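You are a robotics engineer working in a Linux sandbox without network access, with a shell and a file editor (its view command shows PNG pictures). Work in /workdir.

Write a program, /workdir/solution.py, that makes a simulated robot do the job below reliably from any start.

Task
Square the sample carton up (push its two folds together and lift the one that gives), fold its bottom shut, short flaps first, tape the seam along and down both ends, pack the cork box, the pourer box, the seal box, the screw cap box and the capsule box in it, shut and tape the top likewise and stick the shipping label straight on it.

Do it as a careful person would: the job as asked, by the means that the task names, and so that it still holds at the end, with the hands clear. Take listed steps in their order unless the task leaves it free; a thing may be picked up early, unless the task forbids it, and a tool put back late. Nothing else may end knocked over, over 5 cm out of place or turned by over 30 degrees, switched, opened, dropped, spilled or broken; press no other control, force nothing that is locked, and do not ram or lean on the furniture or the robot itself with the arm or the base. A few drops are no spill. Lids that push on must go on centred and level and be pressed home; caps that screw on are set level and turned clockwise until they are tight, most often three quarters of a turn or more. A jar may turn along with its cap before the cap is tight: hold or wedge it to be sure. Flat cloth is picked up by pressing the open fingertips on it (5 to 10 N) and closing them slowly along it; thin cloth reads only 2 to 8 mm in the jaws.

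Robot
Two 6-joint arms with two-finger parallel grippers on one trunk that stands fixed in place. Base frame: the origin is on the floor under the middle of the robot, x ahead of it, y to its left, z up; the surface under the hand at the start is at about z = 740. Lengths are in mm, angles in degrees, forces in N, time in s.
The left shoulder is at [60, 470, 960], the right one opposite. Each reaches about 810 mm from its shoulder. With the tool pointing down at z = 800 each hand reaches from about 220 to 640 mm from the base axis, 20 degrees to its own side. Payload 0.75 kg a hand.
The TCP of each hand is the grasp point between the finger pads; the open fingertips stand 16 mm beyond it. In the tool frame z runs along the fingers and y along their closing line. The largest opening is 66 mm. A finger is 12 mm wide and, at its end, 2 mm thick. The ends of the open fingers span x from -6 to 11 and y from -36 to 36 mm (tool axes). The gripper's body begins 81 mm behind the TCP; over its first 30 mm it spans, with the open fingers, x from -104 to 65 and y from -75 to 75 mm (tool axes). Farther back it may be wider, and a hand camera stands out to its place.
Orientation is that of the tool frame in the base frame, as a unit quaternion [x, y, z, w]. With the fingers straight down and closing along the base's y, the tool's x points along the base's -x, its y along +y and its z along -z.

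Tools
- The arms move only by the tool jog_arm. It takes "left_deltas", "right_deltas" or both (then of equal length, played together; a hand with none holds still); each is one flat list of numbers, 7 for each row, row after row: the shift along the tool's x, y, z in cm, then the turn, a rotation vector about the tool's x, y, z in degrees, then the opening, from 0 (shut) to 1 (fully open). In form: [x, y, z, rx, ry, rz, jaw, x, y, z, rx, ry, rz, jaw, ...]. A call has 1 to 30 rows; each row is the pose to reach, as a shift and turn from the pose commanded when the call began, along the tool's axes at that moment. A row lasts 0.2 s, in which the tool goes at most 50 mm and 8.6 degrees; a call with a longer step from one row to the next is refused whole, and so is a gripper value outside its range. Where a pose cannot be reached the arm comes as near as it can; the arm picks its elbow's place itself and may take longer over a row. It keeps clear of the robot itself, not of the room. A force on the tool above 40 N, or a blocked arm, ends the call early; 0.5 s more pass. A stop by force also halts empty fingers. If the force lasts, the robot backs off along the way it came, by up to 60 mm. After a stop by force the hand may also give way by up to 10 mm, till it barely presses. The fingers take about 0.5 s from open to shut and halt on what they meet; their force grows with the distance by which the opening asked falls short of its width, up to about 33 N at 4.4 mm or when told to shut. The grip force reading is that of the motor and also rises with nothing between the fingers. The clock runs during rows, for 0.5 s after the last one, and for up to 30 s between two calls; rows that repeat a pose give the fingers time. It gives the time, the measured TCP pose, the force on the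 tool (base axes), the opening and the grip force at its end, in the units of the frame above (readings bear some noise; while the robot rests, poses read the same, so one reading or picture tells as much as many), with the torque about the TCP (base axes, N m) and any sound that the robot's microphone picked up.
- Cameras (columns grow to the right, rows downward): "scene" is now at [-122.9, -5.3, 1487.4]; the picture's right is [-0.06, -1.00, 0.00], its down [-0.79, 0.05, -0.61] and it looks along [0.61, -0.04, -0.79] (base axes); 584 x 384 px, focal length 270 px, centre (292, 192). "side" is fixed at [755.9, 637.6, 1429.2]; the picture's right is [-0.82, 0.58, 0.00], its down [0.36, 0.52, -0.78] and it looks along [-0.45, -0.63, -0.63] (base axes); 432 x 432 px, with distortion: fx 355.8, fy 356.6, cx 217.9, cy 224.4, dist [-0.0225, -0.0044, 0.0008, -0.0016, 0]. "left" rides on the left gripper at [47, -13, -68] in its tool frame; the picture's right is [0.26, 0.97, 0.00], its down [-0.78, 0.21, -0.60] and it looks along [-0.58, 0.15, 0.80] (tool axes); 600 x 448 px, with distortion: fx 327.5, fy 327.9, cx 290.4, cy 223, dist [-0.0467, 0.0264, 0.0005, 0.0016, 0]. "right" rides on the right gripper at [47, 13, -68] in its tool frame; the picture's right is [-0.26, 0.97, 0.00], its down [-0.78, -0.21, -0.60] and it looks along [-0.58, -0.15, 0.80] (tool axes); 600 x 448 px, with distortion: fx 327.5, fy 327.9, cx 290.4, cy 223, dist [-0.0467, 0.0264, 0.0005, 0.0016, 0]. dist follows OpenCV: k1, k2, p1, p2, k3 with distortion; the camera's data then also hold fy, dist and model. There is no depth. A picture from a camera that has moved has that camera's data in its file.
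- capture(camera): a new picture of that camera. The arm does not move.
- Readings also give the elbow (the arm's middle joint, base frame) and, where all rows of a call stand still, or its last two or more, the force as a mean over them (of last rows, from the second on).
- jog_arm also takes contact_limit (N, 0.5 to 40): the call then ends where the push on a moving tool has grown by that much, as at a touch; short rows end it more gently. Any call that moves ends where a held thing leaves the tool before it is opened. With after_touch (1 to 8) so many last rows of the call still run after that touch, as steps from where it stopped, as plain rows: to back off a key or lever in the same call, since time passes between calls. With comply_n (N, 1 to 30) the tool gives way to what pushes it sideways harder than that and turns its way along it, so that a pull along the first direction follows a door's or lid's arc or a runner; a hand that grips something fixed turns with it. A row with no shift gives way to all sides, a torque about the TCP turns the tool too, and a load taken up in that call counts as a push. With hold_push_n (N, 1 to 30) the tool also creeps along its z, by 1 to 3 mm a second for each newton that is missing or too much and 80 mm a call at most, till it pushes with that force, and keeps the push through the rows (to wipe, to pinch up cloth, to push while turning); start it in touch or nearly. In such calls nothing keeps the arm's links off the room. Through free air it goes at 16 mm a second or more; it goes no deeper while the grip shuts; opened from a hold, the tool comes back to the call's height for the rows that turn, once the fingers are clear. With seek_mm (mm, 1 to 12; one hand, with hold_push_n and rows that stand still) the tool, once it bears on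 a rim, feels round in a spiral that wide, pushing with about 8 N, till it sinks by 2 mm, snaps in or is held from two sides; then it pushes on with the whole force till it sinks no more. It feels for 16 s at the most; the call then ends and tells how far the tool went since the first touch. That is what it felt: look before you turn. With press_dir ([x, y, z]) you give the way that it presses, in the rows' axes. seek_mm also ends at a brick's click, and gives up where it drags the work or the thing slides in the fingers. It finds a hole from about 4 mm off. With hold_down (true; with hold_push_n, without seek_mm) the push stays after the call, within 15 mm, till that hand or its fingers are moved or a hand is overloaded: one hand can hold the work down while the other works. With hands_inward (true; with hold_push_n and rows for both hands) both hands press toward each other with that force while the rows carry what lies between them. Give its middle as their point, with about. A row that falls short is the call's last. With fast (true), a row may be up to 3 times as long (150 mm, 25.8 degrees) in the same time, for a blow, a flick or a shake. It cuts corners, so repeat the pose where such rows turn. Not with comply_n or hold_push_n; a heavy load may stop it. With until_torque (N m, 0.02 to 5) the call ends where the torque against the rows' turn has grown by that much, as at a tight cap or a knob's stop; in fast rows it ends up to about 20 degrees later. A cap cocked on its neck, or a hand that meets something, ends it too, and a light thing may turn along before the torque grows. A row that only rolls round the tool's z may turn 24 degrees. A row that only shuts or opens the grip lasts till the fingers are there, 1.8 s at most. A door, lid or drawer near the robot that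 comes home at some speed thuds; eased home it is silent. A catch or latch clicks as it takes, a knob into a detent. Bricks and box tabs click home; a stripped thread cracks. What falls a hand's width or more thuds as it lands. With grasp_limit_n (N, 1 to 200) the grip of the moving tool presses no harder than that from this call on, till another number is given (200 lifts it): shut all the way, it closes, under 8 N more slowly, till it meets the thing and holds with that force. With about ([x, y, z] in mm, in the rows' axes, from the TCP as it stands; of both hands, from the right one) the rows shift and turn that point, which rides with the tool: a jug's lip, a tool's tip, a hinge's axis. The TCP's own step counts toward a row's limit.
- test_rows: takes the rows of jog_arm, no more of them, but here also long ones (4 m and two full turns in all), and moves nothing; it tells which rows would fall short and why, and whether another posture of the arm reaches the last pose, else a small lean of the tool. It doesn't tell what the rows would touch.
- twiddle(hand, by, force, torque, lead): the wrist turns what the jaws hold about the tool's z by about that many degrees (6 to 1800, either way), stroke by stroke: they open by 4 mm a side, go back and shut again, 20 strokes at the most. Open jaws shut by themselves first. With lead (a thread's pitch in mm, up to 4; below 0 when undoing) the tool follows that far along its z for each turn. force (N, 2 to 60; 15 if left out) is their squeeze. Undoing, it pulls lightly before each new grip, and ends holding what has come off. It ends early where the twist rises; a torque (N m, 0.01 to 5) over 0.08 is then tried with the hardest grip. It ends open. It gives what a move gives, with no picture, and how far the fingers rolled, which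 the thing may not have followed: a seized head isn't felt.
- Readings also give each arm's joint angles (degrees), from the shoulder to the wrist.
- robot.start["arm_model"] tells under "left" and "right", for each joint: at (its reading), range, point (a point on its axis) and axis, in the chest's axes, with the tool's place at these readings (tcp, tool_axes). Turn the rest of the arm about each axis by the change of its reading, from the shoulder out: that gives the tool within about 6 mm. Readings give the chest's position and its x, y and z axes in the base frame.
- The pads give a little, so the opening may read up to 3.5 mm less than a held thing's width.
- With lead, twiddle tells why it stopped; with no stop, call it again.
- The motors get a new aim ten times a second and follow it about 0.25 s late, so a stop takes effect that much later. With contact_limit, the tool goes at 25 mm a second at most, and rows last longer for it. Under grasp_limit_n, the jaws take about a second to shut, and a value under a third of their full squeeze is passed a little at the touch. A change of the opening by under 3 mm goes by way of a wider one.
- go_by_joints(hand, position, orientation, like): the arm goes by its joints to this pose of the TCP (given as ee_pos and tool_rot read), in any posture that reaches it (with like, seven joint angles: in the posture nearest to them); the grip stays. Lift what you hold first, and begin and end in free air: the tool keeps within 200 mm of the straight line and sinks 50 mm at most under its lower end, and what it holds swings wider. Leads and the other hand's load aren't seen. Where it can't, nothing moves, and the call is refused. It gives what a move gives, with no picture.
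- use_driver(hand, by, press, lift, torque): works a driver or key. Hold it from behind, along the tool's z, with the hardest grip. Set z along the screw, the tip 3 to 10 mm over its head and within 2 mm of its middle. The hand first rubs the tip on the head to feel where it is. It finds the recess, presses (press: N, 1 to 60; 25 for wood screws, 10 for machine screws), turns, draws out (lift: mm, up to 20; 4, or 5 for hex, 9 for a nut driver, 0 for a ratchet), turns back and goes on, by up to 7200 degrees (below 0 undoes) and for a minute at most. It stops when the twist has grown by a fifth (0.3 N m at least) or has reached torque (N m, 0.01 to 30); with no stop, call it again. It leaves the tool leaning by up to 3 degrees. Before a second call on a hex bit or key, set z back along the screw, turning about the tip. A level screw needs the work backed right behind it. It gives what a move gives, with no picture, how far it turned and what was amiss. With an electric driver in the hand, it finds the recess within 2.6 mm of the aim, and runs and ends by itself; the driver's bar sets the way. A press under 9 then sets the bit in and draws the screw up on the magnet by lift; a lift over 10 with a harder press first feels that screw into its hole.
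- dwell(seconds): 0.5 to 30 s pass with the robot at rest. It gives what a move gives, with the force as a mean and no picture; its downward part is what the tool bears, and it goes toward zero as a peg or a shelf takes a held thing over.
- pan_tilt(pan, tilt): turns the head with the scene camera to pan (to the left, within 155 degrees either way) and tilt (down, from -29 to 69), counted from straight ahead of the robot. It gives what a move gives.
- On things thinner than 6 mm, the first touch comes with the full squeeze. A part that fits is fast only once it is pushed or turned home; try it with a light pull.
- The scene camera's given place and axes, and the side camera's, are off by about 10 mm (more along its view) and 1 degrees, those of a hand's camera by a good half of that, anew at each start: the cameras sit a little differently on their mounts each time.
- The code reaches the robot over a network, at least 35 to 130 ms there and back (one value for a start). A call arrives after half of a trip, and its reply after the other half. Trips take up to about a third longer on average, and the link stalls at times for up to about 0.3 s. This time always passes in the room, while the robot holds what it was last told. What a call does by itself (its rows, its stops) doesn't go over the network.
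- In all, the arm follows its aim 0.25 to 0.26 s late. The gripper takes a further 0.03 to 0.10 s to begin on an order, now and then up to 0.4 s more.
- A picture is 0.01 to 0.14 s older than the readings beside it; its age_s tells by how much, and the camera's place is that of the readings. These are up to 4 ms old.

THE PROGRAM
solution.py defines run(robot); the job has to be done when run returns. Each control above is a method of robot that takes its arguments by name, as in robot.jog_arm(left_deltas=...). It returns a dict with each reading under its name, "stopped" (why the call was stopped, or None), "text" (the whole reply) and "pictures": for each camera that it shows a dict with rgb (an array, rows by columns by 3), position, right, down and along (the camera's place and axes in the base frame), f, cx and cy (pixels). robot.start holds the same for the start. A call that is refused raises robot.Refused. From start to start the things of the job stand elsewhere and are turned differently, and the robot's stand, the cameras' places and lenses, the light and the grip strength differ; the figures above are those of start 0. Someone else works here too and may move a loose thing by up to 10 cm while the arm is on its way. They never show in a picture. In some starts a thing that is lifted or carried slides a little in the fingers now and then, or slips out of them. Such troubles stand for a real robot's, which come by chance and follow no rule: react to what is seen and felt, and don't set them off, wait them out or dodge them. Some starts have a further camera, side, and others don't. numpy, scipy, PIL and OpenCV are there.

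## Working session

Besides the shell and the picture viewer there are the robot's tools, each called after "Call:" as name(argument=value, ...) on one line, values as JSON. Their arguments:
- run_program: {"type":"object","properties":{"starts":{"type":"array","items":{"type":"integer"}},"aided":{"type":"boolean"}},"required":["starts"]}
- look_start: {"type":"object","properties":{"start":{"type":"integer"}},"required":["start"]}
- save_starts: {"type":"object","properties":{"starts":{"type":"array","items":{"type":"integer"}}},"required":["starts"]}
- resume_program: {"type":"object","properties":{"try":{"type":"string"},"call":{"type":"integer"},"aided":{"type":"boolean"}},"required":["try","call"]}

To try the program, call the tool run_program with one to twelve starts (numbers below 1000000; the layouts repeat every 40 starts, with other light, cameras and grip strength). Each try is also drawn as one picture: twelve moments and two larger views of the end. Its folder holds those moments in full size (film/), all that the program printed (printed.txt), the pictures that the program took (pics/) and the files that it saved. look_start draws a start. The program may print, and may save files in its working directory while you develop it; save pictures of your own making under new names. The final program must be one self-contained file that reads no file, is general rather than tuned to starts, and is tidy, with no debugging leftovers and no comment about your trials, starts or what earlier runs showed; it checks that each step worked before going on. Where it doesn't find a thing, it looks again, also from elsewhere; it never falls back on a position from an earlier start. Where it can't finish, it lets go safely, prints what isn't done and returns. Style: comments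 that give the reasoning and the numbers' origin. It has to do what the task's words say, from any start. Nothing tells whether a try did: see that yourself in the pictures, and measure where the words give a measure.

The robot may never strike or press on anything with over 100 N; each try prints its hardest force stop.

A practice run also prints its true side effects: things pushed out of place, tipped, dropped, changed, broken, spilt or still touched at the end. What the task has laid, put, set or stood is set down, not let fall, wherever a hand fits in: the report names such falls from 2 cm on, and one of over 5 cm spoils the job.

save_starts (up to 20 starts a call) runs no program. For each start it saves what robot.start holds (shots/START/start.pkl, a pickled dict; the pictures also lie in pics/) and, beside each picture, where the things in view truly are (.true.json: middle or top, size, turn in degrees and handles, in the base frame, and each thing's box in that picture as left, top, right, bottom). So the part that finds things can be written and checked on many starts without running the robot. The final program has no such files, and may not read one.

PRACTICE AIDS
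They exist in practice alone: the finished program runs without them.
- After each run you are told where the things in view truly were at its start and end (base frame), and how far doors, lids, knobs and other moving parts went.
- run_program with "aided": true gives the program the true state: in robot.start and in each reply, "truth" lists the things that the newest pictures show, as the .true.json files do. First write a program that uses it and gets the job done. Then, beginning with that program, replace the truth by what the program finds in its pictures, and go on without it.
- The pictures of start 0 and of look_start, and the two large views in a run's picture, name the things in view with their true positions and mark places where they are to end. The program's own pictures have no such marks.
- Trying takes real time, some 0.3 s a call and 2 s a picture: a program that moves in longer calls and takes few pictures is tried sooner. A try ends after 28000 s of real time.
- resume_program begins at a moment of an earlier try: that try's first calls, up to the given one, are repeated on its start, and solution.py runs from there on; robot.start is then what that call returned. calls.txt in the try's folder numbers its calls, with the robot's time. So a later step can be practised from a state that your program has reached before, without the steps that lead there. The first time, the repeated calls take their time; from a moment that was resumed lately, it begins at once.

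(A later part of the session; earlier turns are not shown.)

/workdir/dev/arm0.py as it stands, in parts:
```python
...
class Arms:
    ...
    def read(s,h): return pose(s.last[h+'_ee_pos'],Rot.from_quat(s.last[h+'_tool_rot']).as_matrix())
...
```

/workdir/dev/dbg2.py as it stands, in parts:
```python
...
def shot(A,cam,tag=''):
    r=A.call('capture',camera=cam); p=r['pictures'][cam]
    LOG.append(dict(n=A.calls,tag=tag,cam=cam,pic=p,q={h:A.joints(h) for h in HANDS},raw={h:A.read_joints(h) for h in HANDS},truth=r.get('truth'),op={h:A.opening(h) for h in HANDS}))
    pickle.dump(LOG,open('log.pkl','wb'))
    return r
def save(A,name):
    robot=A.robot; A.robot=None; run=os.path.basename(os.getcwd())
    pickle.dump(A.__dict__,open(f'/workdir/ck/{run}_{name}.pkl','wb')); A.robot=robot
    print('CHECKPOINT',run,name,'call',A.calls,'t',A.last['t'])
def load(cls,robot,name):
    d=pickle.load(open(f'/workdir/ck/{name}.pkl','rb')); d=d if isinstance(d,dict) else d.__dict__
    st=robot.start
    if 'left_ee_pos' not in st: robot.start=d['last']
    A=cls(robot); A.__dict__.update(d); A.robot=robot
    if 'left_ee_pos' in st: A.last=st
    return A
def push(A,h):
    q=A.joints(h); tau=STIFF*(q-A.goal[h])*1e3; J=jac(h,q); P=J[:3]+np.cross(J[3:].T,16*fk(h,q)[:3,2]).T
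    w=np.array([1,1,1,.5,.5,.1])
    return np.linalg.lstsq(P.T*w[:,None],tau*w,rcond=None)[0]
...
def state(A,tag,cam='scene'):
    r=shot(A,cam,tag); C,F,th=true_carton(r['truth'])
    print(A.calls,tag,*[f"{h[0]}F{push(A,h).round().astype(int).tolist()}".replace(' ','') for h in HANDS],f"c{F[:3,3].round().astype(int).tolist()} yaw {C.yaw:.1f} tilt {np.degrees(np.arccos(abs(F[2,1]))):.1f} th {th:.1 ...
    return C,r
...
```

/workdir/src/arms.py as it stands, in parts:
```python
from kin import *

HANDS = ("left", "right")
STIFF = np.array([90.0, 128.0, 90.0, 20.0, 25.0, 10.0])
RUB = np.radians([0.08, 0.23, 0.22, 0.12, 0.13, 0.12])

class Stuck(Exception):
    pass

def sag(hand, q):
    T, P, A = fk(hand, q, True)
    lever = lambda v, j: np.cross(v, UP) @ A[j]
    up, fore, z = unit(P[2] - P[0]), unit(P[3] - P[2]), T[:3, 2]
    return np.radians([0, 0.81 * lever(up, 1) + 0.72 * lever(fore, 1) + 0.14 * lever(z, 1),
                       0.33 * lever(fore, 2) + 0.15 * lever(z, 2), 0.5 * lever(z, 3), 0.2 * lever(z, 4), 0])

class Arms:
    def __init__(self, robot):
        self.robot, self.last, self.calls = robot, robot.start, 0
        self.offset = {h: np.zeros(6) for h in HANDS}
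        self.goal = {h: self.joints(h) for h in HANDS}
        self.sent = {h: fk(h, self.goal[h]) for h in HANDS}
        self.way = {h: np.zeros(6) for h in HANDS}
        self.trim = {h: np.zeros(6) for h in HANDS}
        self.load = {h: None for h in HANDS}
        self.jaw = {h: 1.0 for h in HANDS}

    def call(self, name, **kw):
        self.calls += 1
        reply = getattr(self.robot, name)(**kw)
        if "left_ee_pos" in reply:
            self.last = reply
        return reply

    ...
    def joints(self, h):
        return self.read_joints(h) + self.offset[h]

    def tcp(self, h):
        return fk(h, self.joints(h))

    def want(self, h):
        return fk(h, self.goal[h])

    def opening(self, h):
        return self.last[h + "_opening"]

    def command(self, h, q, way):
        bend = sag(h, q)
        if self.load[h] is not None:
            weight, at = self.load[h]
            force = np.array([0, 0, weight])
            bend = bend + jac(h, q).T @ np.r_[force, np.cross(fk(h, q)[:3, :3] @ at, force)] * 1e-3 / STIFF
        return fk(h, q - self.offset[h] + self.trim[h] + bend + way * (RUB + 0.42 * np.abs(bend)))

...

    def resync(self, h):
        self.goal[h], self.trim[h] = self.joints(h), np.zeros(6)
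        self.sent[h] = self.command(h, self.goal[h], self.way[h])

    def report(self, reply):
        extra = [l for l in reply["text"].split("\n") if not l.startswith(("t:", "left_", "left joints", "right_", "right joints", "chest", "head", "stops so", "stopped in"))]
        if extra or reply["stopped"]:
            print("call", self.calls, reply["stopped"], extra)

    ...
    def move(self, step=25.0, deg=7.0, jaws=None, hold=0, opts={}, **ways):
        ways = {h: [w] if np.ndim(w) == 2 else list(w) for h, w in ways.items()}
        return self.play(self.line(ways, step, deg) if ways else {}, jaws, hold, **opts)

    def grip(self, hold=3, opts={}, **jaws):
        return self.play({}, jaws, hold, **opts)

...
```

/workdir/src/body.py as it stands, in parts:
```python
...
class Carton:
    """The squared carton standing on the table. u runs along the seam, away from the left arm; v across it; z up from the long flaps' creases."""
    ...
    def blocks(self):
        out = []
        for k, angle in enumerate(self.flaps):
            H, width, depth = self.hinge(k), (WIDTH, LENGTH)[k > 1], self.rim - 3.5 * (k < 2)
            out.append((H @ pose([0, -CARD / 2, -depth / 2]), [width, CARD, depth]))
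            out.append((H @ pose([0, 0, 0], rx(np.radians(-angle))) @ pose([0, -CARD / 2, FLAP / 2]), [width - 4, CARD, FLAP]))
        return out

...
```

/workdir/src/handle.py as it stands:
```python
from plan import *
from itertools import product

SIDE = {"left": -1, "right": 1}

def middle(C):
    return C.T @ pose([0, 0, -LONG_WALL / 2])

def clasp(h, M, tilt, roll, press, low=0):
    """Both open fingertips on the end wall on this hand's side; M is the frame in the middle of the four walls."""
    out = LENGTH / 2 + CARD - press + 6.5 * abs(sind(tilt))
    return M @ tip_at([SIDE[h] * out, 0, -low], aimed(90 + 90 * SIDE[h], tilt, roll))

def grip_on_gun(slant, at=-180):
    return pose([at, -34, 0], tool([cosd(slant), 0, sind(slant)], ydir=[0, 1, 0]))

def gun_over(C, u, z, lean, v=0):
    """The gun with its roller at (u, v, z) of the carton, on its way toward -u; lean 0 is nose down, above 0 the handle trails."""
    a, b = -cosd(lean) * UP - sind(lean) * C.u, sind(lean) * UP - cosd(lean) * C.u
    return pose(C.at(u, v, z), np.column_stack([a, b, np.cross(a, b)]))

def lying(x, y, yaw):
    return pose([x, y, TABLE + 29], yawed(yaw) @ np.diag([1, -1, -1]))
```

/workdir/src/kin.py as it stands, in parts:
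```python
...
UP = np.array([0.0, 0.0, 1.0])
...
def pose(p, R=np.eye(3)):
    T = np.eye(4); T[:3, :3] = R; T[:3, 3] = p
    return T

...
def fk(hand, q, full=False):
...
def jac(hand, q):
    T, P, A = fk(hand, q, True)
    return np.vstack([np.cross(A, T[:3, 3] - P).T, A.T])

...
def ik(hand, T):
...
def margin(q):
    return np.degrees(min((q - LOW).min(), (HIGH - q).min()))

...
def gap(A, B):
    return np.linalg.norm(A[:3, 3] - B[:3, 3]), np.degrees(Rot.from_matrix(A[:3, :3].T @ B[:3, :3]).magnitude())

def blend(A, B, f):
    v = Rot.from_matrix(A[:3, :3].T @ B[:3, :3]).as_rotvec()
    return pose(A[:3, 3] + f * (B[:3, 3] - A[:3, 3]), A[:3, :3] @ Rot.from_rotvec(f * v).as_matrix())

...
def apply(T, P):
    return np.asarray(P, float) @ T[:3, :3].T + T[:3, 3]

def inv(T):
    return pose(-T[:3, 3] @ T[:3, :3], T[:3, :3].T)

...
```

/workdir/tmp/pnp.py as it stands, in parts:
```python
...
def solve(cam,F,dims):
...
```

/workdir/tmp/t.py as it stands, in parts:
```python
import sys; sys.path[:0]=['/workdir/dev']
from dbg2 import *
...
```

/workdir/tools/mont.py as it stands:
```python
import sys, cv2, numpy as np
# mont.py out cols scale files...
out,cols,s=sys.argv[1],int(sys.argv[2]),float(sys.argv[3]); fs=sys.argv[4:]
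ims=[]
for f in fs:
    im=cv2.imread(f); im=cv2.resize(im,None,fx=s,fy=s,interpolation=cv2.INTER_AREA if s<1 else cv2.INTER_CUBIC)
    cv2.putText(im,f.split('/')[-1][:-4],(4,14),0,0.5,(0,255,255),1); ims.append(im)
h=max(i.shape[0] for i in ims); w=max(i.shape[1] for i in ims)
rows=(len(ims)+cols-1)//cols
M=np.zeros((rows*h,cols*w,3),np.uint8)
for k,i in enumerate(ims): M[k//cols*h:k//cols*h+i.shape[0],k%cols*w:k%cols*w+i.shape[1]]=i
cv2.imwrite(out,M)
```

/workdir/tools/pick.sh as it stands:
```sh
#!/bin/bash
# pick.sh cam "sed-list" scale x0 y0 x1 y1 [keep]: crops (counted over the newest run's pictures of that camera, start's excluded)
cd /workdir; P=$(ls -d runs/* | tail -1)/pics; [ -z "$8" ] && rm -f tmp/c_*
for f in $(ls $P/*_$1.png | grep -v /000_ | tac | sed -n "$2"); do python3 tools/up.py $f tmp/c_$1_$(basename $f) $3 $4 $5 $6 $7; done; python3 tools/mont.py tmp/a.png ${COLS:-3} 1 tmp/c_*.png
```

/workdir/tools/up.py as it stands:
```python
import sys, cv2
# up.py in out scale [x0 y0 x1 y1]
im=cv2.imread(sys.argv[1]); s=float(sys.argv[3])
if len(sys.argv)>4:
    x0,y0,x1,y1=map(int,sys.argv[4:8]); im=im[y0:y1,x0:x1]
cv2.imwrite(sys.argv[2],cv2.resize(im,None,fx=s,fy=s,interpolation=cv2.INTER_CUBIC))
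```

Call:
resume_program(try="037_start8", call=321, aided=true)

```text
start 8: the program crashed; ended at 369 s after 13 calls; force stops 0; side effects: sample carton back bottom is still touched; carton gun is still touched; picture: runs/038_start8/film.png
truly, at the start (base frame, mm): sample carton middle [445.0, -165.0, 742.0], turned -90.0 degrees; cork box middle [326.0, 32.0, 759.0], turned -162.0 degrees; sample carton inside top [400.0, -165.0, 828.0], turned -90.0 degrees; pourer box middle [420.0, 50.0, 760.0], turned -93.0 degrees; seal box middle [342.0, 160.0, 757.0], turned -141.0 degrees; screw cap box middle [372.0, 253.0, 758.0], turned -11.0 degrees; capsule box middle [498.0, 204.0, 760.0], turned -21.0 degrees; shipping label middle [605.0, 60.0, 815.0], turned -90.0 degrees; sample carton left bottom flap middle [355.0, -130.0, 749.0], turned to 0.0 degrees (shut 90.0, open 0.0); sample carton front bottom flap middle [351.0, -165.0, 742.0], turned to 0.0 degrees (shut 90.0, open 0.0); sample carton left wall middle [445.0, -130.0, 749.0], turned to 2.0 degrees (shut 90.0, open 0.0); sample carton left top flap middle [535.0, -130.0, 749.0], turned to 0.0 degrees (shut 90.0, open 0.0); sample carton back bottom flap middle [351.0, -335.0, 752.0], turned to 0.0 degrees (shut 90.0, open 0.0); sample carton front top flap middle [539.0, -165.0, 742.0], turned to 0.0 degrees (shut 90.0, open 0.0); sample carton back wall middle [445.0, -335.0, 752.0], turned to 178.0 degrees (shut 90.0, open 0.0); sample carton right bottom flap middle [355.0, -370.0, 745.0], turned to -0.0 degrees (shut 90.0, open 0.0)
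truly, at the end (base frame, mm): sample carton middle [298.0, -221.0, 876.0], turned -46.0 degrees; cork box middle [322.0, 53.0, 759.0], turned -155.0 degrees; sample carton inside top [360.0, -160.0, 920.0], turned -46.0 degrees; pourer box middle [424.0, 74.0, 760.0], turned -90.0 degrees; seal box middle [342.0, 160.0, 757.0], turned -141.0 degrees; screw cap box middle [372.0, 253.0, 758.0], turned -11.0 degrees; capsule box middle [498.0, 204.0, 760.0], turned -21.0 degrees; shipping label middle [605.0, 60.0, 815.0], turned -90.0 degrees; sample carton back bottom flap middle [392.0, -130.0, 926.0], turned to 90.0 degrees (shut 90.0, open 0.0); red tape gun middle [549.0, -394.0, 905.0], turned 132.0 degrees; sample carton left bottom flap middle [306.0, -104.0, 923.0], turned to 89.8 degrees (shut 90.0, open 0.0); sample carton back wall middle [423.0, -100.0, 876.0], turned to 90.3 degrees (shut 90.0, open 0.0); sample carton left wall middle [276.0, -73.0, 876.0], turned to 89.7 degrees (shut 90.0, open 0.0); sample carton front bottom flap middle [329.0, -190.0, 927.0], turned to 89.5 degrees (shut 90.0, open 0.0); sample carton right bottom flap middle [416.0, -216.0, 923.0], turned to 89.8 degrees (shut 90.0, open 0.0); sample carton back top flap middle [428.0, -95.0, 782.0], turned to -8.1 degrees (shut 90.0, open 0.0)
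truly, parts that move: sample carton left bottom flap turns from 90 (shut) to 0 (open) degrees: 0 at the start, 0 to 89.8 on the way, 89.8 at the end; sample carton front bottom flap turns from 90 (shut) to 0 (open) degrees: 0 at the start, 0 to 89.7 on the way, 89.5 at the end; sample carton left wall turns from 90 (shut) to 0 (open) degrees: 2 at the start, 2 to 89.8 on the way, 89.7 at the end; sample carton left top flap turns from 90 (shut) to 0 (open) degrees: 0 at the start, 0 to 0 on the way, 0 at the end; sample carton back bottom flap turns from 90 (shut) to 0 (open) degrees: 0 at the start, 0 to 90 on the way, 90 at the end; sample carton front top flap turns from 90 (shut) to 0 (open) degrees: 0 at the start, 0 to 0 on the way, 0 at the end; sample carton back wall turns from 90 (shut) to 0 (open) degrees: 178 at the start, 90.2 to 178 on the way, 90.3 at the end; sample carton right bottom flap turns from 90 (shut) to 0 (open) degrees: -0 at the start, -0 to 89.8 on the way, 89.8 at the end
322 start lF[-8,12,3] rF[1,1,1] c[360, -160, 876] yaw -45.6 tilt 0.1 th 89.7 [90, 90, 90, 90]
324 (200, 0, 55) [197. -27.  10.] gun off [-1. -1. -2.] op 22.0 F [3. 0. 0.] e 1.7d [-15.1, 5.4, -5.6]
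326 (155, -70, 70) [155. -24. -62.] gun off [-1. -1. -1.] op 22.0 F [-3. -0.  2.] e 1.7d [0.8, -1.4, -1.6]
328 (137, -70, 70) [137. -30. -67.] gun off [-0. -1. -2.] op 22.0 F [-1. -0.  1.] e 0.7d [15.9, -5.1, -10.0]
330 (130, -70, 70) [133. -31. -67.] gun off [-1. -2. -2.] op 22.0 F [ 3. -1. -0.] e 1.0d [16.0, -5.6, -9.8]
332 (130, -30, 70) [134. -29. -18.] gun off [-0. -1. -1.] op 22.0 F [-0. -2.  2.] e 2.2d [10.6, -4.3, -9.8]
334 (150, -30, 70) [148. -28. -18.] gun off [ 0. -1. -1.] op 22.0 F [-3. -0.  2.] e 1.9d [-12.6, 4.1, -1.9]
Traceback (most recent call last):
  File "solution.py", line 13, in run
    for w in ((137,-70,70),(130,-70,70),(130,-30,70),(150,-30,70),(150,-70,85),(130,-70,85),(130,-30,85),(190,0,60)): to(*w)
                                                                                                                      ~~^^^^
  File "solution.py", line 9, in to
    s=A.move(right=gun_over(C,u,z,l,-30)@g,step=step,deg=4)
  File "/workdir/src/arms.py", line 131, in move
    return self.play(self.line(ways, step, deg) if ways else {}, jaws, hold, **opts)
                     ~~~~~~~~~^^^^^^^^^^^^^^^^^
  File "/workdir/src/arms.py", line 123, in line
    raise Stuck(f"the {h} hand cannot reach {T[:3, 3].round()} {np.degrees(q[h]).round()}")
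arms.Stuck: the right hand cannot reach [ 581. -428.  846.] [-16.  70.  47.  74. 108. -35.]
```

```bash
cd /workdir && tools/pick.sh scene '2p;3p;6p;7p;10p;11p' 2.6 300 40 500 200
```

```text
(no output)
```

View /workdir/tmp/a.png

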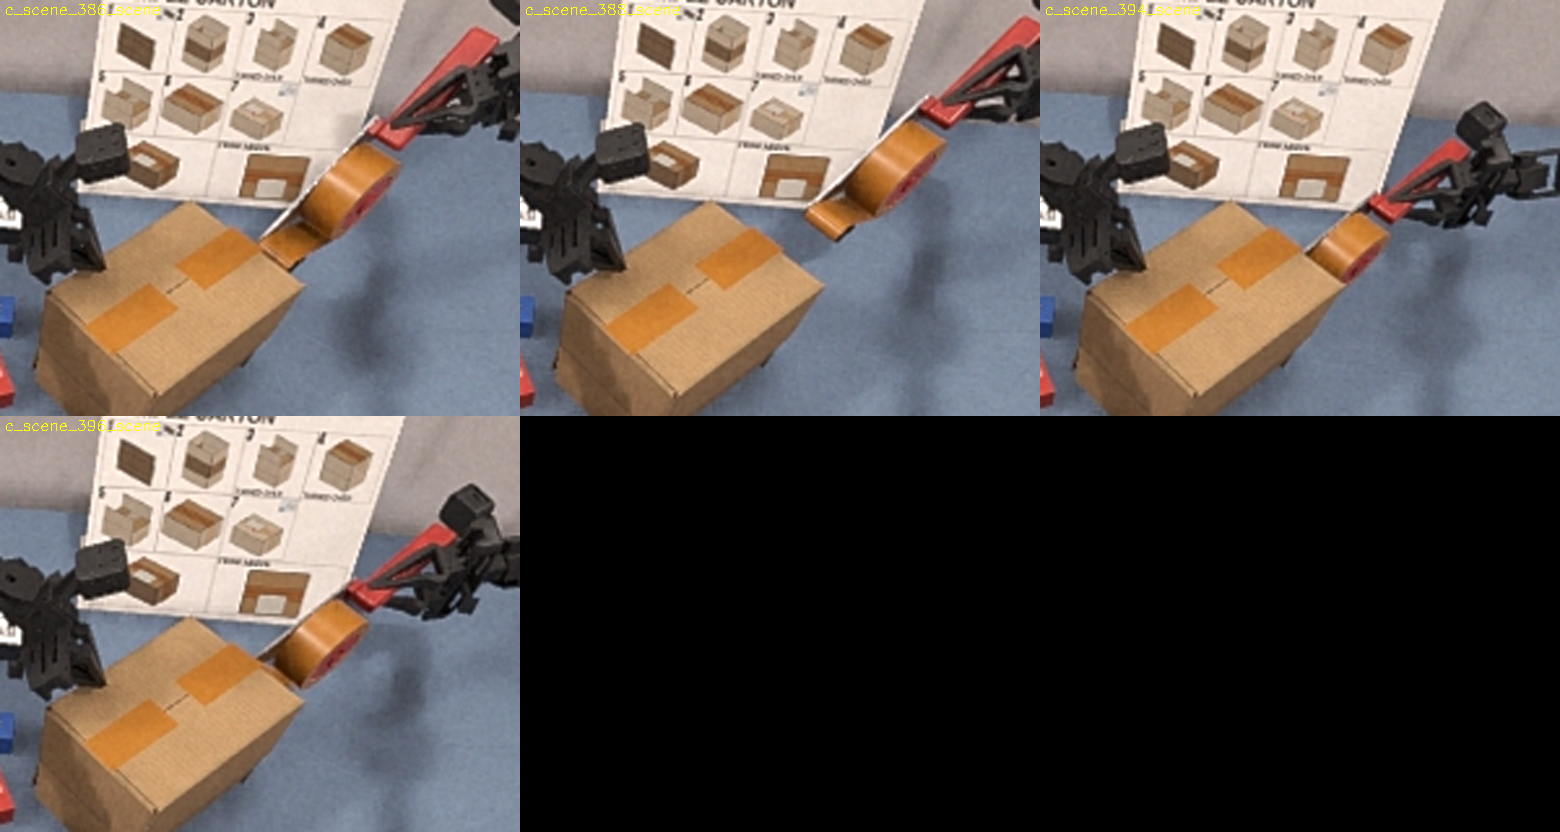

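```bash
cd /workdir && cat > solution.py <<'E'
import sys; sys.path[:0]=['/workdir/dev']
from dbg2 import *
from handle import *
def run(robot):
    A=load(Mover,robot,'037_start8_end'); A.calls=321
    C,r=state(A,'start'); A.things['carton']=C.blocks()
    g=grip_on_gun(36.5,-194); heard=[]
    A.report=lambda r: heard.append('heard' in r['text'] or r['stopped']) or (heard[-1] and print(A.calls,r['stopped'],r['text'][r['text'].find('heard'):][:30]))
    def to(u,z,l,cams=(),step=8,say=True):
        s=A.move(right=gun_over(C,u,z,l,-45)@g,step=step,deg=5)
        for c in cams: r=shot(A,c)
        P=apply(inv(C.T),(A.tcp('right')@inv(g))[:3,3])
        if say: print(A.calls,(u,z,l),P.round(),push(A,'right').round(),A.opening('right'))
    to(190,50,30,step=15,say=False)
    for l,depths in ((-45,(10,22)),(-25,(6,14,22)),(0,(5,12))):
        for d in depths:
            to(100,45,l,step=20,say=False); to(100,15-d,l); to(70,15-d,l); to(10,80,l,('scene',),step=20,say=False)
            if any(heard): break
        if any(heard): break
    state(A,'end'); save(A,'end')
E
```

```text
(no output)
```

Call:
resume_program(try="037_start8", call=321, aided=true)

```text
start 8: the program crashed; ended at 411 s after 38 calls; force stops 0; side effects: sample carton back bottom is still touched; carton gun is still touched; picture: runs/039_start8/film.png
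truly, at the start (base frame, mm): sample carton middle [445.0, -165.0, 742.0], turned -90.0 degrees; cork box middle [326.0, 32.0, 759.0], turned -162.0 degrees; sample carton inside top [400.0, -165.0, 828.0], turned -90.0 degrees; pourer box middle [420.0, 50.0, 760.0], turned -93.0 degrees; seal box middle [342.0, 160.0, 757.0], turned -141.0 degrees; screw cap box middle [372.0, 253.0, 758.0], turned -11.0 degrees; capsule box middle [498.0, 204.0, 760.0], turned -21.0 degrees; shipping label middle [605.0, 60.0, 815.0], turned -90.0 degrees; sample carton left bottom flap middle [355.0, -130.0, 749.0], turned to 0.0 degrees (shut 90.0, open 0.0); sample carton front bottom flap middle [351.0, -165.0, 742.0], turned to 0.0 degrees (shut 90.0, open 0.0); sample carton left wall middle [445.0, -130.0, 749.0], turned to 2.0 degrees (shut 90.0, open 0.0); sample carton left top flap middle [535.0, -130.0, 749.0], turned to 0.0 degrees (shut 90.0, open 0.0); sample carton back bottom flap middle [351.0, -335.0, 752.0], turned to 0.0 degrees (shut 90.0, open 0.0); sample carton front top flap middle [539.0, -165.0, 742.0], turned to 0.0 degrees (shut 90.0, open 0.0); sample carton back wall middle [445.0, -335.0, 752.0], turned to 178.0 degrees (shut 90.0, open 0.0); sample carton right bottom flap middle [355.0, -370.0, 745.0], turned to -0.0 degrees (shut 90.0, open 0.0)
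truly, at the end (base frame, mm): sample carton middle [299.0, -220.0, 876.0], turned -46.0 degrees; cork box middle [322.0, 53.0, 759.0], turned -155.0 degrees; sample carton inside top [361.0, -160.0, 920.0], turned -46.0 degrees; pourer box middle [424.0, 74.0, 760.0], turned -90.0 degrees; seal box middle [342.0, 160.0, 757.0], turned -141.0 degrees; screw cap box middle [372.0, 253.0, 758.0], turned -11.0 degrees; capsule box middle [498.0, 204.0, 760.0], turned -21.0 degrees; shipping label middle [605.0, 60.0, 815.0], turned -90.0 degrees; sample carton back bottom flap middle [393.0, -130.0, 926.0], turned to 90.1 degrees (shut 90.0, open 0.0); red tape gun middle [372.0, -230.0, 1153.0], turned 8.0 degrees; sample carton left bottom flap middle [307.0, -104.0, 923.0], turned to 89.8 degrees (shut 90.0, open 0.0); sample carton back wall middle [424.0, -100.0, 876.0], turned to 90.4 degrees (shut 90.0, open 0.0); sample carton left wall middle [277.0, -73.0, 876.0], turned to 89.6 degrees (shut 90.0, open 0.0); sample carton front bottom flap middle [330.0, -190.0, 927.0], turned to 89.2 degrees (shut 90.0, open 0.0); sample carton right bottom flap middle [417.0, -216.0, 923.0], turned to 89.8 degrees (shut 90.0, open 0.0); sample carton back top flap middle [428.0, -96.0, 782.0], turned to -7.8 degrees (shut 90.0, open 0.0)
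truly, parts that move: sample carton left bottom flap turns from 90 (shut) to 0 (open) degrees: 0 at the start, 0 to 89.8 on the way, 89.8 at the end; sample carton front bottom flap turns from 90 (shut) to 0 (open) degrees: 0 at the start, 0 to 89.6 on the way, 89.2 at the end; sample carton left wall turns from 90 (shut) to 0 (open) degrees: 2 at the start, 2 to 89.7 on the way, 89.6 at the end; sample carton left top flap turns from 90 (shut) to 0 (open) degrees: 0 at the start, 0 to 0 on the way, 0 at the end; sample carton back bottom flap turns from 90 (shut) to 0 (open) degrees: 0 at the start, 0 to 90.1 on the way, 90.1 at the end; sample carton front top flap turns from 90 (shut) to 0 (open) degrees: 0 at the start, 0 to 0 on the way, 0 at the end; sample carton back wall turns from 90 (shut) to 0 (open) degrees: 178 at the start, 90.3 to 178 on the way, 90.4 at the end; sample carton right bottom flap turns from 90 (shut) to 0 (open) degrees: -0 at the start, -0 to 89.8 on the way, 89.8 at the end
322 start lF[-8,12,3] rF[1,1,1] c[360, -160, 876] yaw -45.6 tilt 0.1 th 89.7 [90, 90, 90, 90]
325 (100, 5, -45) [106. -40.  15.] [-0.  0.  1.] 21.7
326 (70, 5, -45) [ 77. -38.  17.] [ 0. -0.  2.] 21.7
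330 (100, -7, -45) [113. -36.  13.] [-1. -0.  2.] 21.7
331 (70, -7, -45) [ 81. -39.  11.] [0. 0. 3.] 21.7
335 (100, 9, -25) [105. -40.  16.] [-1. -2.  1.] 21.7
336 (70, 9, -25) [ 75. -37.  17.] [1. 1. 1.] 21.7
340 (100, 1, -25) [107. -36.  14.] [-3. -1.  3.] 21.7
341 (70, 1, -25) [ 80. -36.  14.] [2. 1. 2.] 21.7
345 (100, -7, -25) [111. -34.  14.] [-4. -3.  5.] 21.7
346 (70, -7, -25) [ 88. -33.  13.] [3. 1. 4.] 21.7
350 (100, 10, 0) [101. -39.  15.] [-1. -1.  1.] 21.7
351 (70, 10, 0) [ 71. -39.  15.] [-3. -2.  1.] 21.7
355 (100, 3, 0) [100. -36.  15.] [-5. -2.  3.] 21.7
356 (70, 3, 0) [ 73. -35.  15.] [-1. -0.  3.] 21.7
359 end lF[-8,11,3] rF[2,3,2] c[362, -160, 876] yaw -45.7 tilt 0.1 th 89.6 [90, 90, 89, 90]
Traceback (most recent call last):
  File "solution.py", line 20, in run
    state(A,'end'); save(A,'end')
                    ~~~~^^^^^^^^^
  File "/workdir/dev/dbg2.py", line 15, in save
    pickle.dump(A.__dict__,open(f'/workdir/ck/{run}_{name}.pkl','wb')); A.robot=robot
    ~~~~~~~~~~~^^^^^^^^^^^^^^^^^^^^^^^^^^^^^^^^^^^^^^^^^^^^^^^^^^^^^^^
AttributeError: Can't get local object 'run.<locals>.<lambda>'
```

```bash
cd /workdir && tools/pick.sh scene '2,7p' 2.6 280 40 480 200
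```

```text
(no output)
```

View /workdir/tmp/a.png

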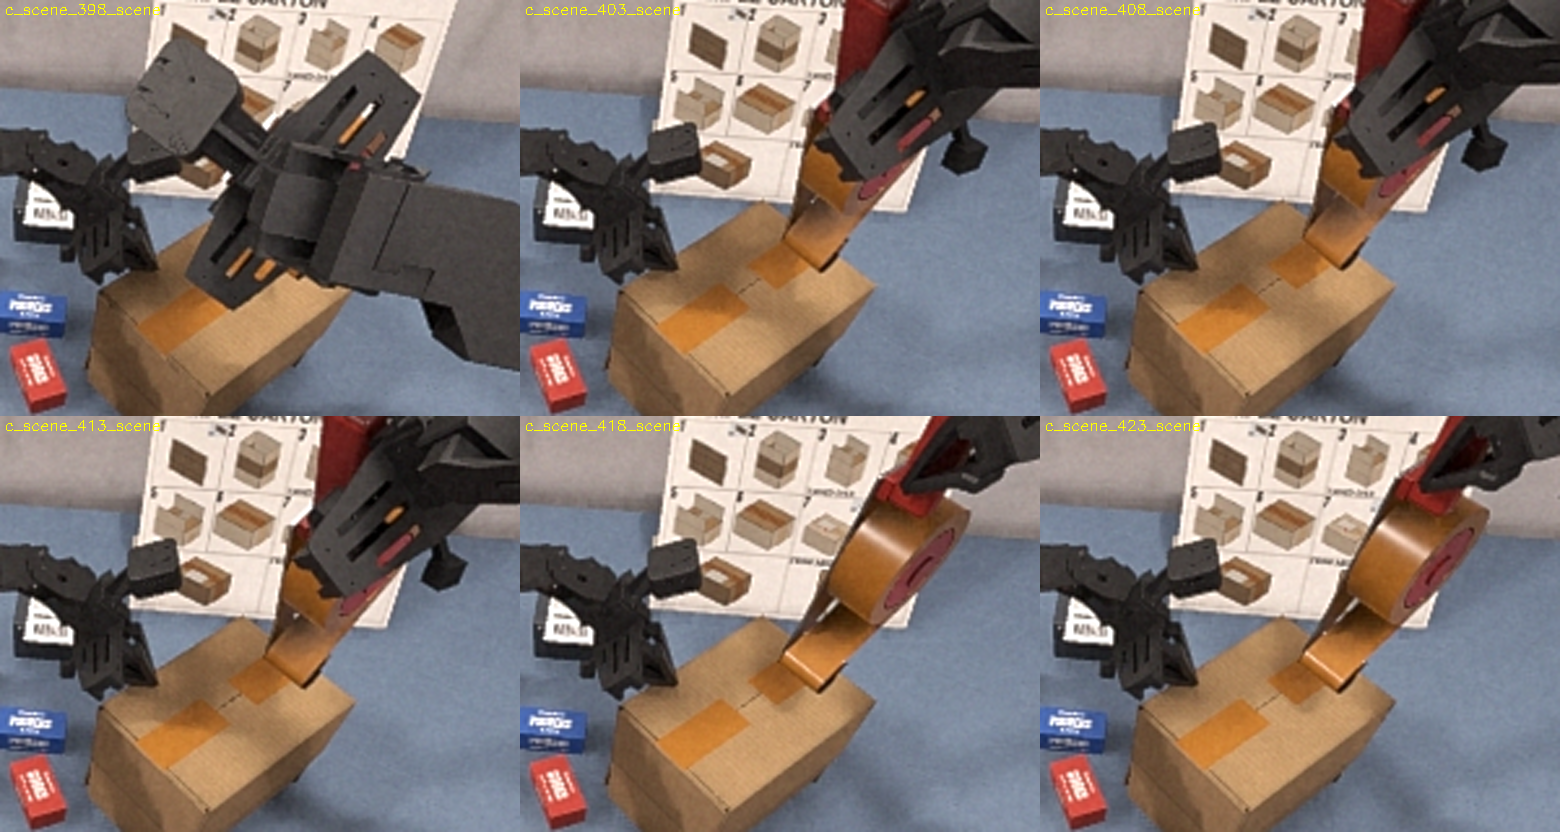

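```bash
cd /workdir && cat > solution.py <<'E'
import sys; sys.path[:0]=['/workdir/dev']
from dbg2 import *
from handle import *
def run(robot):
    A=load(Mover,robot,'037_start8_end'); A.calls=321
    C,r=state(A,'start'); A.things['carton']=C.blocks()
    g=grip_on_gun(36.5,-194)
    def to(u,z,l,cams=(),step=8,say=True):
        s=A.move(right=gun_over(C,u,z,l,-3)@g,step=step,deg=5)
        for c in cams: r=shot(A,c)
        P=apply(inv(C.T),(A.tcp('right')@inv(g))[:3,3])
        if say: print(A.calls,(u,z,l),P.round(),push(A,'right').round(),A.opening('right'))
    for w in ((150,-75,45),(122,-75,45),(122,-45,45),(115,-75,60),(115,-45,60),(118,-15,50),(122,5,40),(110,8,20),(70,5,10),(30,5,10),(0,5,10),(-30,5,10)): to(*w)
    to(20,70,20,('scene',))
    state(A,'end'); save(A,'end')
E
```

```text
(no output)
```

Call:
resume_program(try="037_start8", call=321, aided=true)

```text
start 8: the program ran to its end; ended at 385 s after 16 calls; force stops 0; side effects: sample carton back bottom is still touched; carton gun is still touched; picture: runs/040_start8/film.png
truly, at the start (base frame, mm): sample carton middle [445.0, -165.0, 742.0], turned -90.0 degrees; cork box middle [326.0, 32.0, 759.0], turned -162.0 degrees; sample carton inside top [400.0, -165.0, 828.0], turned -90.0 degrees; pourer box middle [420.0, 50.0, 760.0], turned -93.0 degrees; seal box middle [342.0, 160.0, 757.0], turned -141.0 degrees; screw cap box middle [372.0, 253.0, 758.0], turned -11.0 degrees; capsule box middle [498.0, 204.0, 760.0], turned -21.0 degrees; shipping label middle [605.0, 60.0, 815.0], turned -90.0 degrees; sample carton left bottom flap middle [355.0, -130.0, 749.0], turned to 0.0 degrees (shut 90.0, open 0.0); sample carton front bottom flap middle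 [351.0, -165.0, 742.0], turned to 0.0 degrees (shut 90.0, open 0.0); sample carton left wall middle [445.0, -130.0, 749.0], turned to 2.0 degrees (shut 90.0, open 0.0); sample carton left top flap middle [535.0, -130.0, 749.0], turned to 0.0 degrees (shut 90.0, open 0.0); sample carton back bottom flap middle [351.0, -335.0, 752.0], turned to 0.0 degrees (shut 90.0, open 0.0); sample carton front top flap middle [539.0, -165.0, 742.0], turned to 0.0 degrees (shut 90.0, open 0.0); sample carton back wall middle [445.0, -335.0, 752.0], turned to 178.0 degrees (shut 90.0, open 0.0); sample carton right bottom flap middle [355.0, -370.0, 745.0], turned to -0.0 degrees (shut 90.0, open 0.0)
truly, at the end (base frame, mm): sample carton middle [298.0, -220.0, 876.0], turned -46.0 degrees; cork box middle [322.0, 53.0, 759.0], turned -155.0 degrees; sample carton inside top [360.0, -160.0, 920.0], turned -46.0 degrees; pourer box middle [424.0, 74.0, 760.0], turned -90.0 degrees; seal box middle [342.0, 160.0, 757.0], turned -141.0 degrees; screw cap box middle [372.0, 253.0, 758.0], turned -11.0 degrees; capsule box middle [498.0, 204.0, 760.0], turned -21.0 degrees; shipping label middle [605.0, 60.0, 815.0], turned -90.0 degrees; sample carton back bottom flap middle [392.0, -130.0, 926.0], turned to 90.1 degrees (shut 90.0, open 0.0); sample carton left bottom flap middle [306.0, -104.0, 923.0], turned to 89.8 degrees (shut 90.0, open 0.0); red tape gun middle [436.0, -240.0, 1118.0], turned 136.0 degrees; sample carton back wall middle [423.0, -100.0, 876.0], turned to 90.4 degrees (shut 90.0, open 0.0); sample carton left wall middle [276.0, -73.0, 876.0], turned to 89.6 degrees (shut 90.0, open 0.0); sample carton front bottom flap middle [329.0, -190.0, 927.0], turned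 to 89.4 degrees (shut 90.0, open 0.0); sample carton right bottom flap middle [416.0, -216.0, 923.0], turned to 89.8 degrees (shut 90.0, open 0.0); sample carton back top flap middle [428.0, -96.0, 782.0], turned to -8.1 degrees (shut 90.0, open 0.0)
truly, parts that move: sample carton left bottom flap turns from 90 (shut) to 0 (open) degrees: 0 at the start, 0 to 89.8 on the way, 89.8 at the end; sample carton front bottom flap turns from 90 (shut) to 0 (open) degrees: 0 at the start, 0 to 89.6 on the way, 89.4 at the end; sample carton left wall turns from 90 (shut) to 0 (open) degrees: 2 at the start, 2 to 89.7 on the way, 89.6 at the end; sample carton left top flap turns from 90 (shut) to 0 (open) degrees: 0 at the start, 0 to 0 on the way, 0 at the end; sample carton back bottom flap turns from 90 (shut) to 0 (open) degrees: 0 at the start, 0 to 90.1 on the way, 90.1 at the end; sample carton front top flap turns from 90 (shut) to 0 (open) degrees: 0 at the start, 0 to 0 on the way, 0 at the end; sample carton back wall turns from 90 (shut) to 0 (open) degrees: 178 at the start, 90.3 to 178 on the way, 90.4 at the end; sample carton right bottom flap turns from 90 (shut) to 0 (open) degrees: -0 at the start, -0 to 89.8 on the way, 89.8 at the end
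322 start lF[-8,12,3] rF[1,1,1] c[360, -160, 876] yaw -45.6 tilt 0.1 th 89.7 [90, 90, 90, 90]
323 (150, -75, 45) [144.   3. -66.] [-1.  0.  0.] 22.0
324 (122, -75, 45) [129.   3. -68.] [ 1. -2.  1.] 22.0
325 (122, -45, 45) [129.  -5. -42.] [-4. -4.  3.] 22.0
call 326 None ['heard: rip']
326 (115, -75, 60) [132.  -1. -67.] [-3. -7.  3.] 22.0
327 (115, -45, 60) [131.  -0. -37.] [ 2. -6.  1.] 22.0
328 (118, -15, 50) [130.  -6. -17.] [-3. -5.  1.] 22.0
329 (122, 5, 40) [128.  -6.   5.] [-2. -3.  1.] 22.0
330 (110, 8, 20) [119.  -2.  12.] [-1. -3.  2.] 22.0
call 331 None ['heard: rip']
331 (70, 5, 10) [106.  -1.  13.] [-0. -9.  4.] 23.2
332 (30, 5, 10) [31.  4. 16.] [-2. -2.  3.] 21.7
call 333 None ['heard: snap']
333 (0, 5, 10) [ 1.  4. 16.] [-2. -2.  3.] 21.7
334 (-30, 5, 10) [-29.   6.  16.] [-4. -4.  3.] 21.7
call 335 None ['heard: rip']
336 (20, 70, 20) [15.  2. 78.] [1. 2. 2.] 21.7
337 end lF[-8,12,3] rF[1,2,2] c[361, -160, 876] yaw -45.8 tilt 0.1 th 89.6 [90, 90, 89, 90]
CHECKPOINT 040_start8 end call 337 t 385.2
```

```bash
cd /workdir && tools/pick.sh scene '1p' 4 280 40 480 200
```

```text
(no output)
```

View /workdir/tmp/a.png

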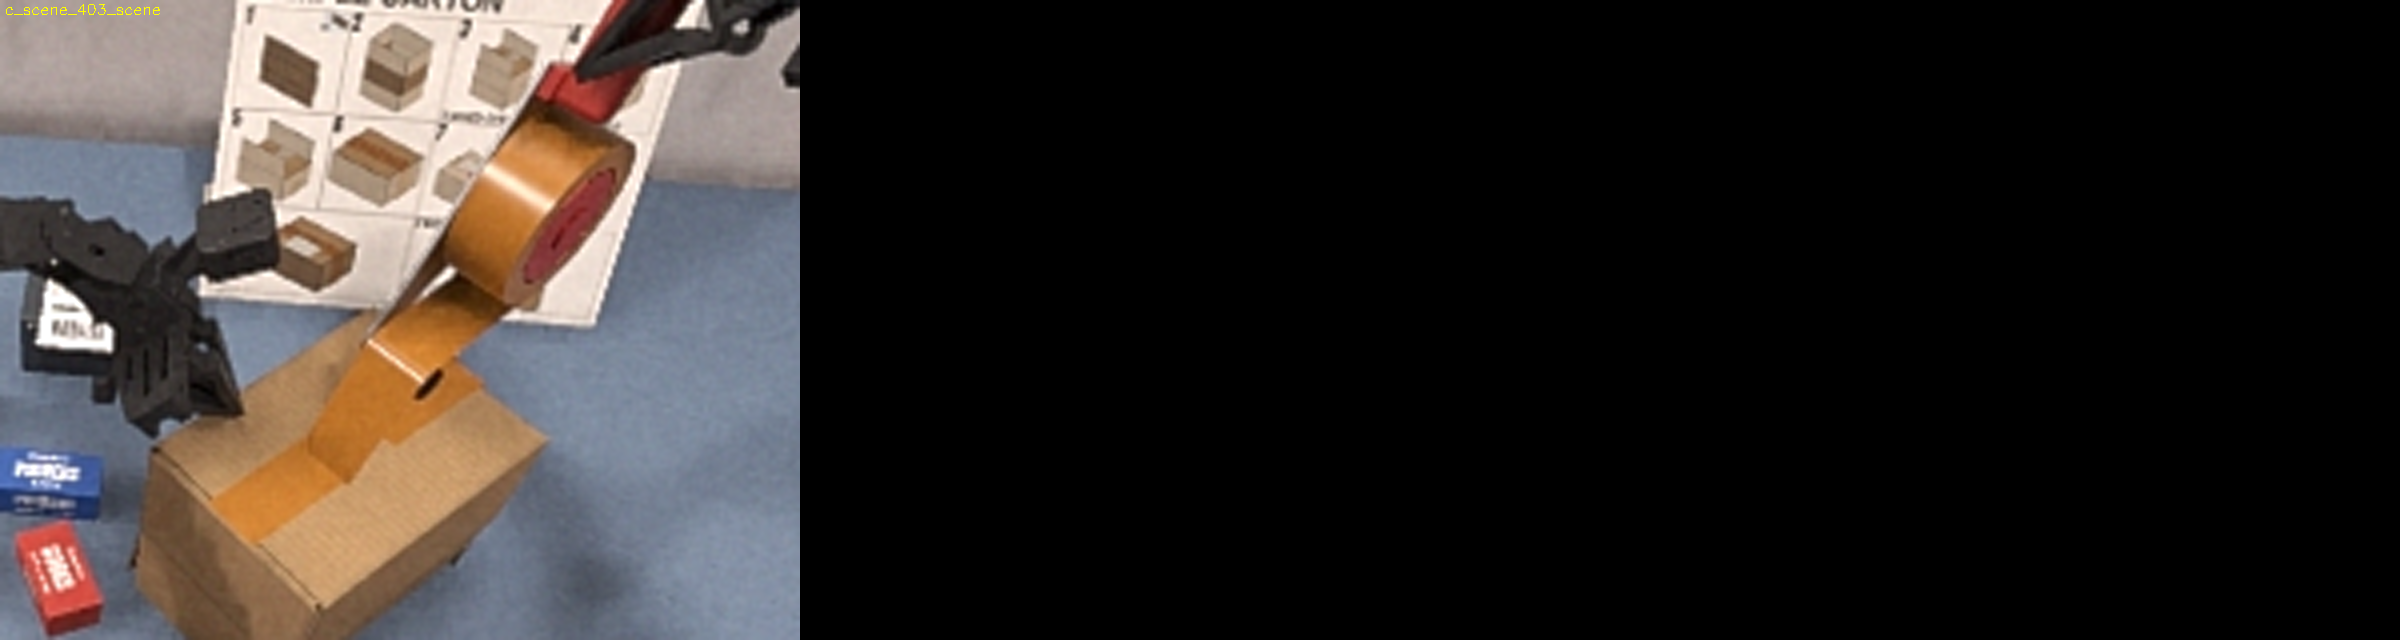

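```bash
cd /workdir
cat > tmp/t.py <<'E'
import sys; sys.path[:0]=['/workdir/dev']
from dbg2 import *
from handle import *
C=Carton(360,-160,-45.6,BOTTOM_UP); g=grip_on_gun(36.5,-194)
def comp(u,z,l):
    G=gun_over(C,u,z,l); q=ik('right',G@g); J=jac('right',q); P=J[:3]+np.cross(J[3:].T,G[:3,3]-(G@g)[:3,3]).T
    P=C.T[:3,:3].T@P; return P@np.diag(1e-3/STIFF)@P.T, np.abs(P)@RUB
for tag,c,a in (('324',(122,-75,45),(129,6,-68)),('325',(122,-45,45),(129,-2,-42)),('326 rip',(115,-75,60),(132,2,-67)),('327',(115,-45,60),(131,3,-37)),('328',(118,-15,50),(130,-3,-17)),('330',(110,8,20),(119,1,12)),('331 rip',(70,5,10),(106,2,13)),('332',(30,5,10),(31,7,16)),
  ('331b',(70,-7,-45),(81,6,11)),('345',(100,-7,-25),(111,11,14)),('346',(70,-7,-25),(88,12,13)),('356',(70,3,0),(73,10,15))):
    K,r=comp(*c); d=np.array(a)-[c[0],0,c[1]]; print(tag,d,'F',np.linalg.solve(K,d),'compl',np.diag(K),'rub',r)
E
python3 tmp/t.py
```

```text
324 [7 6 7] F [ 2.2 -0.2  2.1] compl [5.9 6.5 6.2] rub [2.8 2.4 3.1]
325 [ 7 -2  3] F [ 2.4 -1.4  2.1] compl [5.8 6.3 6.2] rub [2.6 2.2 3.1]
326 rip [17  2  8] F [ 6.  -1.9  3.2] compl [4.2 6.1 7.1] rub [2.4 2.2 2.9]
327 [16  3  8] F [ 5.8 -1.6  3.1] compl [4.1 6.  7.1] rub [2.2 2.1 2.9]
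328 [12 -3 -2] F [ 3.5 -1.6  1.6] compl [5.1 6.  6.5] rub [2.3 2.  3. ]
330 [9 1 4] F [ 1.7 -1.   2.4] compl [8.8 6.3 4.4] rub [2.7 2.3 3.3]
331 rip [36  2  8] F [ 4.6 -2.5  5.6] compl [9.7 6.3 4.1] rub [2.5 2.4 3.6]
332 [ 1  7 11] F [ 0.7 -0.7  3.5] compl [9.7 6.3 4.1] rub [2.3 2.4 3.6]
331b [11  6 18] F [-0.1 -0.5  3.5] compl [7.3 6.1 5.6] rub [2.4 2.5 3.3]
345 [11 11 21] F [-0.1 -0.9  5.4] compl [9.1 6.4 4.5] rub [1.9 2.5 3.8]
346 [18 12 20] F [1.2 0.3 3.9] compl [9.3 6.3 4.4] rub [2.1 2.5 3.7]
356 [ 3 10 12] F [ 0.4 -0.   3.1] compl [10.1  6.4  3.9] rub [2.2 2.5 3.7]
```

```bash
cd /workdir && python3 - <<'E'
s=open('src/arms.py').read()
a=s.index('    def command('); b=s.index('    def resync')
s=s[:a]+'''    def command(self, h, q, way, push):
        R, J = fk(h, q)[:3, :3], jac(h, q)
        bend = sag(h, q)
        weight, at = self.load[h] or (0, np.zeros(3))
        for force, point in ((weight * UP, at), (push, self.point[h])):
            bend = bend + J.T @ np.r_[force, np.cross(R @ point, force)] * 1e-3 / STIFF
        return fk(h, q - self.offset[h] + self.trim[h] + bend + way * (RUB + 0.42 * np.abs(bend)))

    def play(self, paths, jaws=None, hold=0, pushes=None, **opts):
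        """paths: hand -> true joint angles, row by row; jaws and pushes: hand -> one value, or one for each row."""
        jaws, pushes = jaws or {}, pushes or {}
        hands = [h for h in HANDS if h in paths or h in jaws or h in pushes]
        rows = {h: [] for h in hands}
        last = {h: Row(self.goal[h], self.way[h], self.sent[h], self.jaw[h], self.push[h]) for h in hands}
        lists = {h: (paths.get(h) or [self.goal[h]], np.atleast_1d(jaws.get(h, self.jaw[h])), np.atleast_2d(pushes.get(h, self.push[h]))) for h in hands}
        for i in range(max(len(values) for h in hands for values in lists[h]) + hold):
            new = {}
            for h in hands:
                q, jaw, push = (values[min(i, len(values) - 1)] for values in lists[h])
                way = np.clip(last[h].way + (q - last[h].goal) / np.radians(0.12), -1, 1)
                new[h] = Row(q, way, self.command(h, q, way, push), float(jaw), push)
            parts = max(int(np.ceil(max(d / 48, a / 8.3, 1e-6))) for d, a in (gap(last[h].sent, new[h].sent) for h in hands))
            for h, f in product(hands, np.arange(1, parts + 1) / parts):
                rows[h].append(new[h]._replace(goal=last[h].goal + f * (new[h].goal - last[h].goal), sent=blend(last[h].sent, new[h].sent, f)))
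            last = new
        for a in range(0, len(rows[hands[0]]), 30):
            deltas = {}
            for h in hands:
                steps = [(inv(self.sent[h]) @ row.sent, row.jaw) for row in rows[h][a:a + 30]]
                deltas[h + "_deltas"] = [float(x) for D, jaw in steps for x in (*D[:3, 3] / 10, *Rot.from_matrix(D[:3, :3]).as_rotvec(degrees=True), jaw)]
            reply = self.call("jog_arm", **deltas, **opts)
            for h in hands:
                self.goal[h], self.way[h], self.sent[h], self.jaw[h], self.push[h] = rows[h][a:a + 30][-1]
            self.report(reply)
            if reply["stopped"]:
                for h in hands:
                    self.way[h], self.push[h] = np.zeros(6), np.zeros(3)
                    self.resync(h)
                return reply["stopped"]

'''+s[b:]
s=s.replace('self.command(h, self.goal[h], self.way[h])','self.command(h, self.goal[h], self.way[h], self.push[h])')
s=s.replace('''        self.jaw = {h: 1.0''','''        self.push = {h: np.zeros(3) for h in HANDS}
        self.point = {h: np.array([0, 0, 16.0]) for h in HANDS}
        self.jaw = {h: 1.0''')
s=s.replace('from kin import *\n','from kin import *\nfrom collections import namedtuple\nfrom itertools import product\n').replace('class Stuck','Row = namedtuple("Row", "goal way sent jaw push")\n\nclass Stuck')
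s=s.replace('''    def grip(''','''    def trace(self, h, stops, step=10.0, deg=5.0, hold=0):
        """Follow (pose, push) stops with one hand; the push changes evenly between them, by 3 N a row at most."""
        path, pushes, T, F = [], [], self.want(h), self.push[h]
        for T2, F2 in stops:
            d, a = gap(T, T2)
            n = int(np.ceil(max(d / step, a / deg, np.linalg.norm(F2 - F) / 3, 1e-3)))
            path += [self.joints_for(h, blend(T, T2, k / n)) for k in range(1, n + 1)]
            pushes += list(np.linspace(F, F2 * np.ones(3), n + 1)[1:])
            T, F = T2, pushes[-1]
        return self.play({h: path}, hold=hold, pushes={h: pushes})

    def joints_for(self, h, T):
        q = ik(h, T)
        if q is None or margin(q - self.offset[h]) < -1:
            raise Stuck(f"the {h} hand cannot reach {T[:3, 3].round()}")
        return q

    def grip(''')
open('src/arms.py','w').write(s)
E
cat >> dev/dbg2.py <<'E'
def force_at(A,h):
    q=A.joints(h); tau=STIFF*(q-A.goal[h])*1e3; J=jac(h,q); R=fk(h,q)[:3,:3]; P=J[:3]+np.cross(J[3:].T,R@A.point[h]).T
    K=P@np.diag(1e-3/STIFF)@P.T
    return A.push[h]-np.linalg.solve(K,-P@(q-A.goal[h]))
E
cat > solution.py <<'E'
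import sys; sys.path[:0]=['/workdir/dev']
from dbg2 import *
from handle import *
def run(robot):
    A=load(Mover,robot,'037_start8_end'); A.calls=321
    C,r=state(A,'start'); A.things['carton']=C.blocks()
    g=pose([0,5,0])@grip_on_gun(36.5,-193); A.point['right']=inv(g)[:3,3]; N=8
    def to(*ws,cams=()):
        s=A.trace('right',[(gun_over(C,u,z,l,0)@g,fu*C.u+fz*UP) for u,z,l,fu,fz in ws],step=7)
        for c in cams: r=shot(A,c)
        P=apply(inv(C.T),(A.tcp('right')@inv(g))[:3,3])
        print(A.calls,ws[-1],P.round(),(force_at(A,'right')@C.T[:3,:3]).round(1),A.opening('right'))
    to((150,-65,58,0,0),(137,-65,58,0,0),(137,-65,58,-N,0)); to((137,-35,58,-N,0)); to((137,-8,58,-N,0))
    to((137,-8,58,0,0),(141,8,45,0,0),(130,22,20,0,0),(112,22,0,0,0),(110,15,0,0,0),(110,15,0,0,-N))
    to((40,15,0,0,-N)); to((-30,15,-10,0,-N)); to((-110,15,-20,0,-N),cams=('scene',))
    to((-110,15,-20,0,0),(-120,21,-35,0,0),(-138,14,-55,0,0),(-143,-8,-70,0,0),(-137,-10,-72,0,0),(-137,-10,-72,N,0))
    to((-137,-35,-72,N,0)); to((-137,-65,-72,N,0),cams=('scene',))
    to((-137,-65,-72,0,0),(-140,-68,-60,0,0)); to((-143,-68,-48,0,0)); to((-146,-68,-38,0,0),cams=('scene',)); to((-170,-68,-38,0,0));to((-200,-68,-38,0,0)); to((-230,-40,-38,0,0),cams=('scene',))
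    state(A,'end'); save(A,'end')
E
```

```text
(no output)
```

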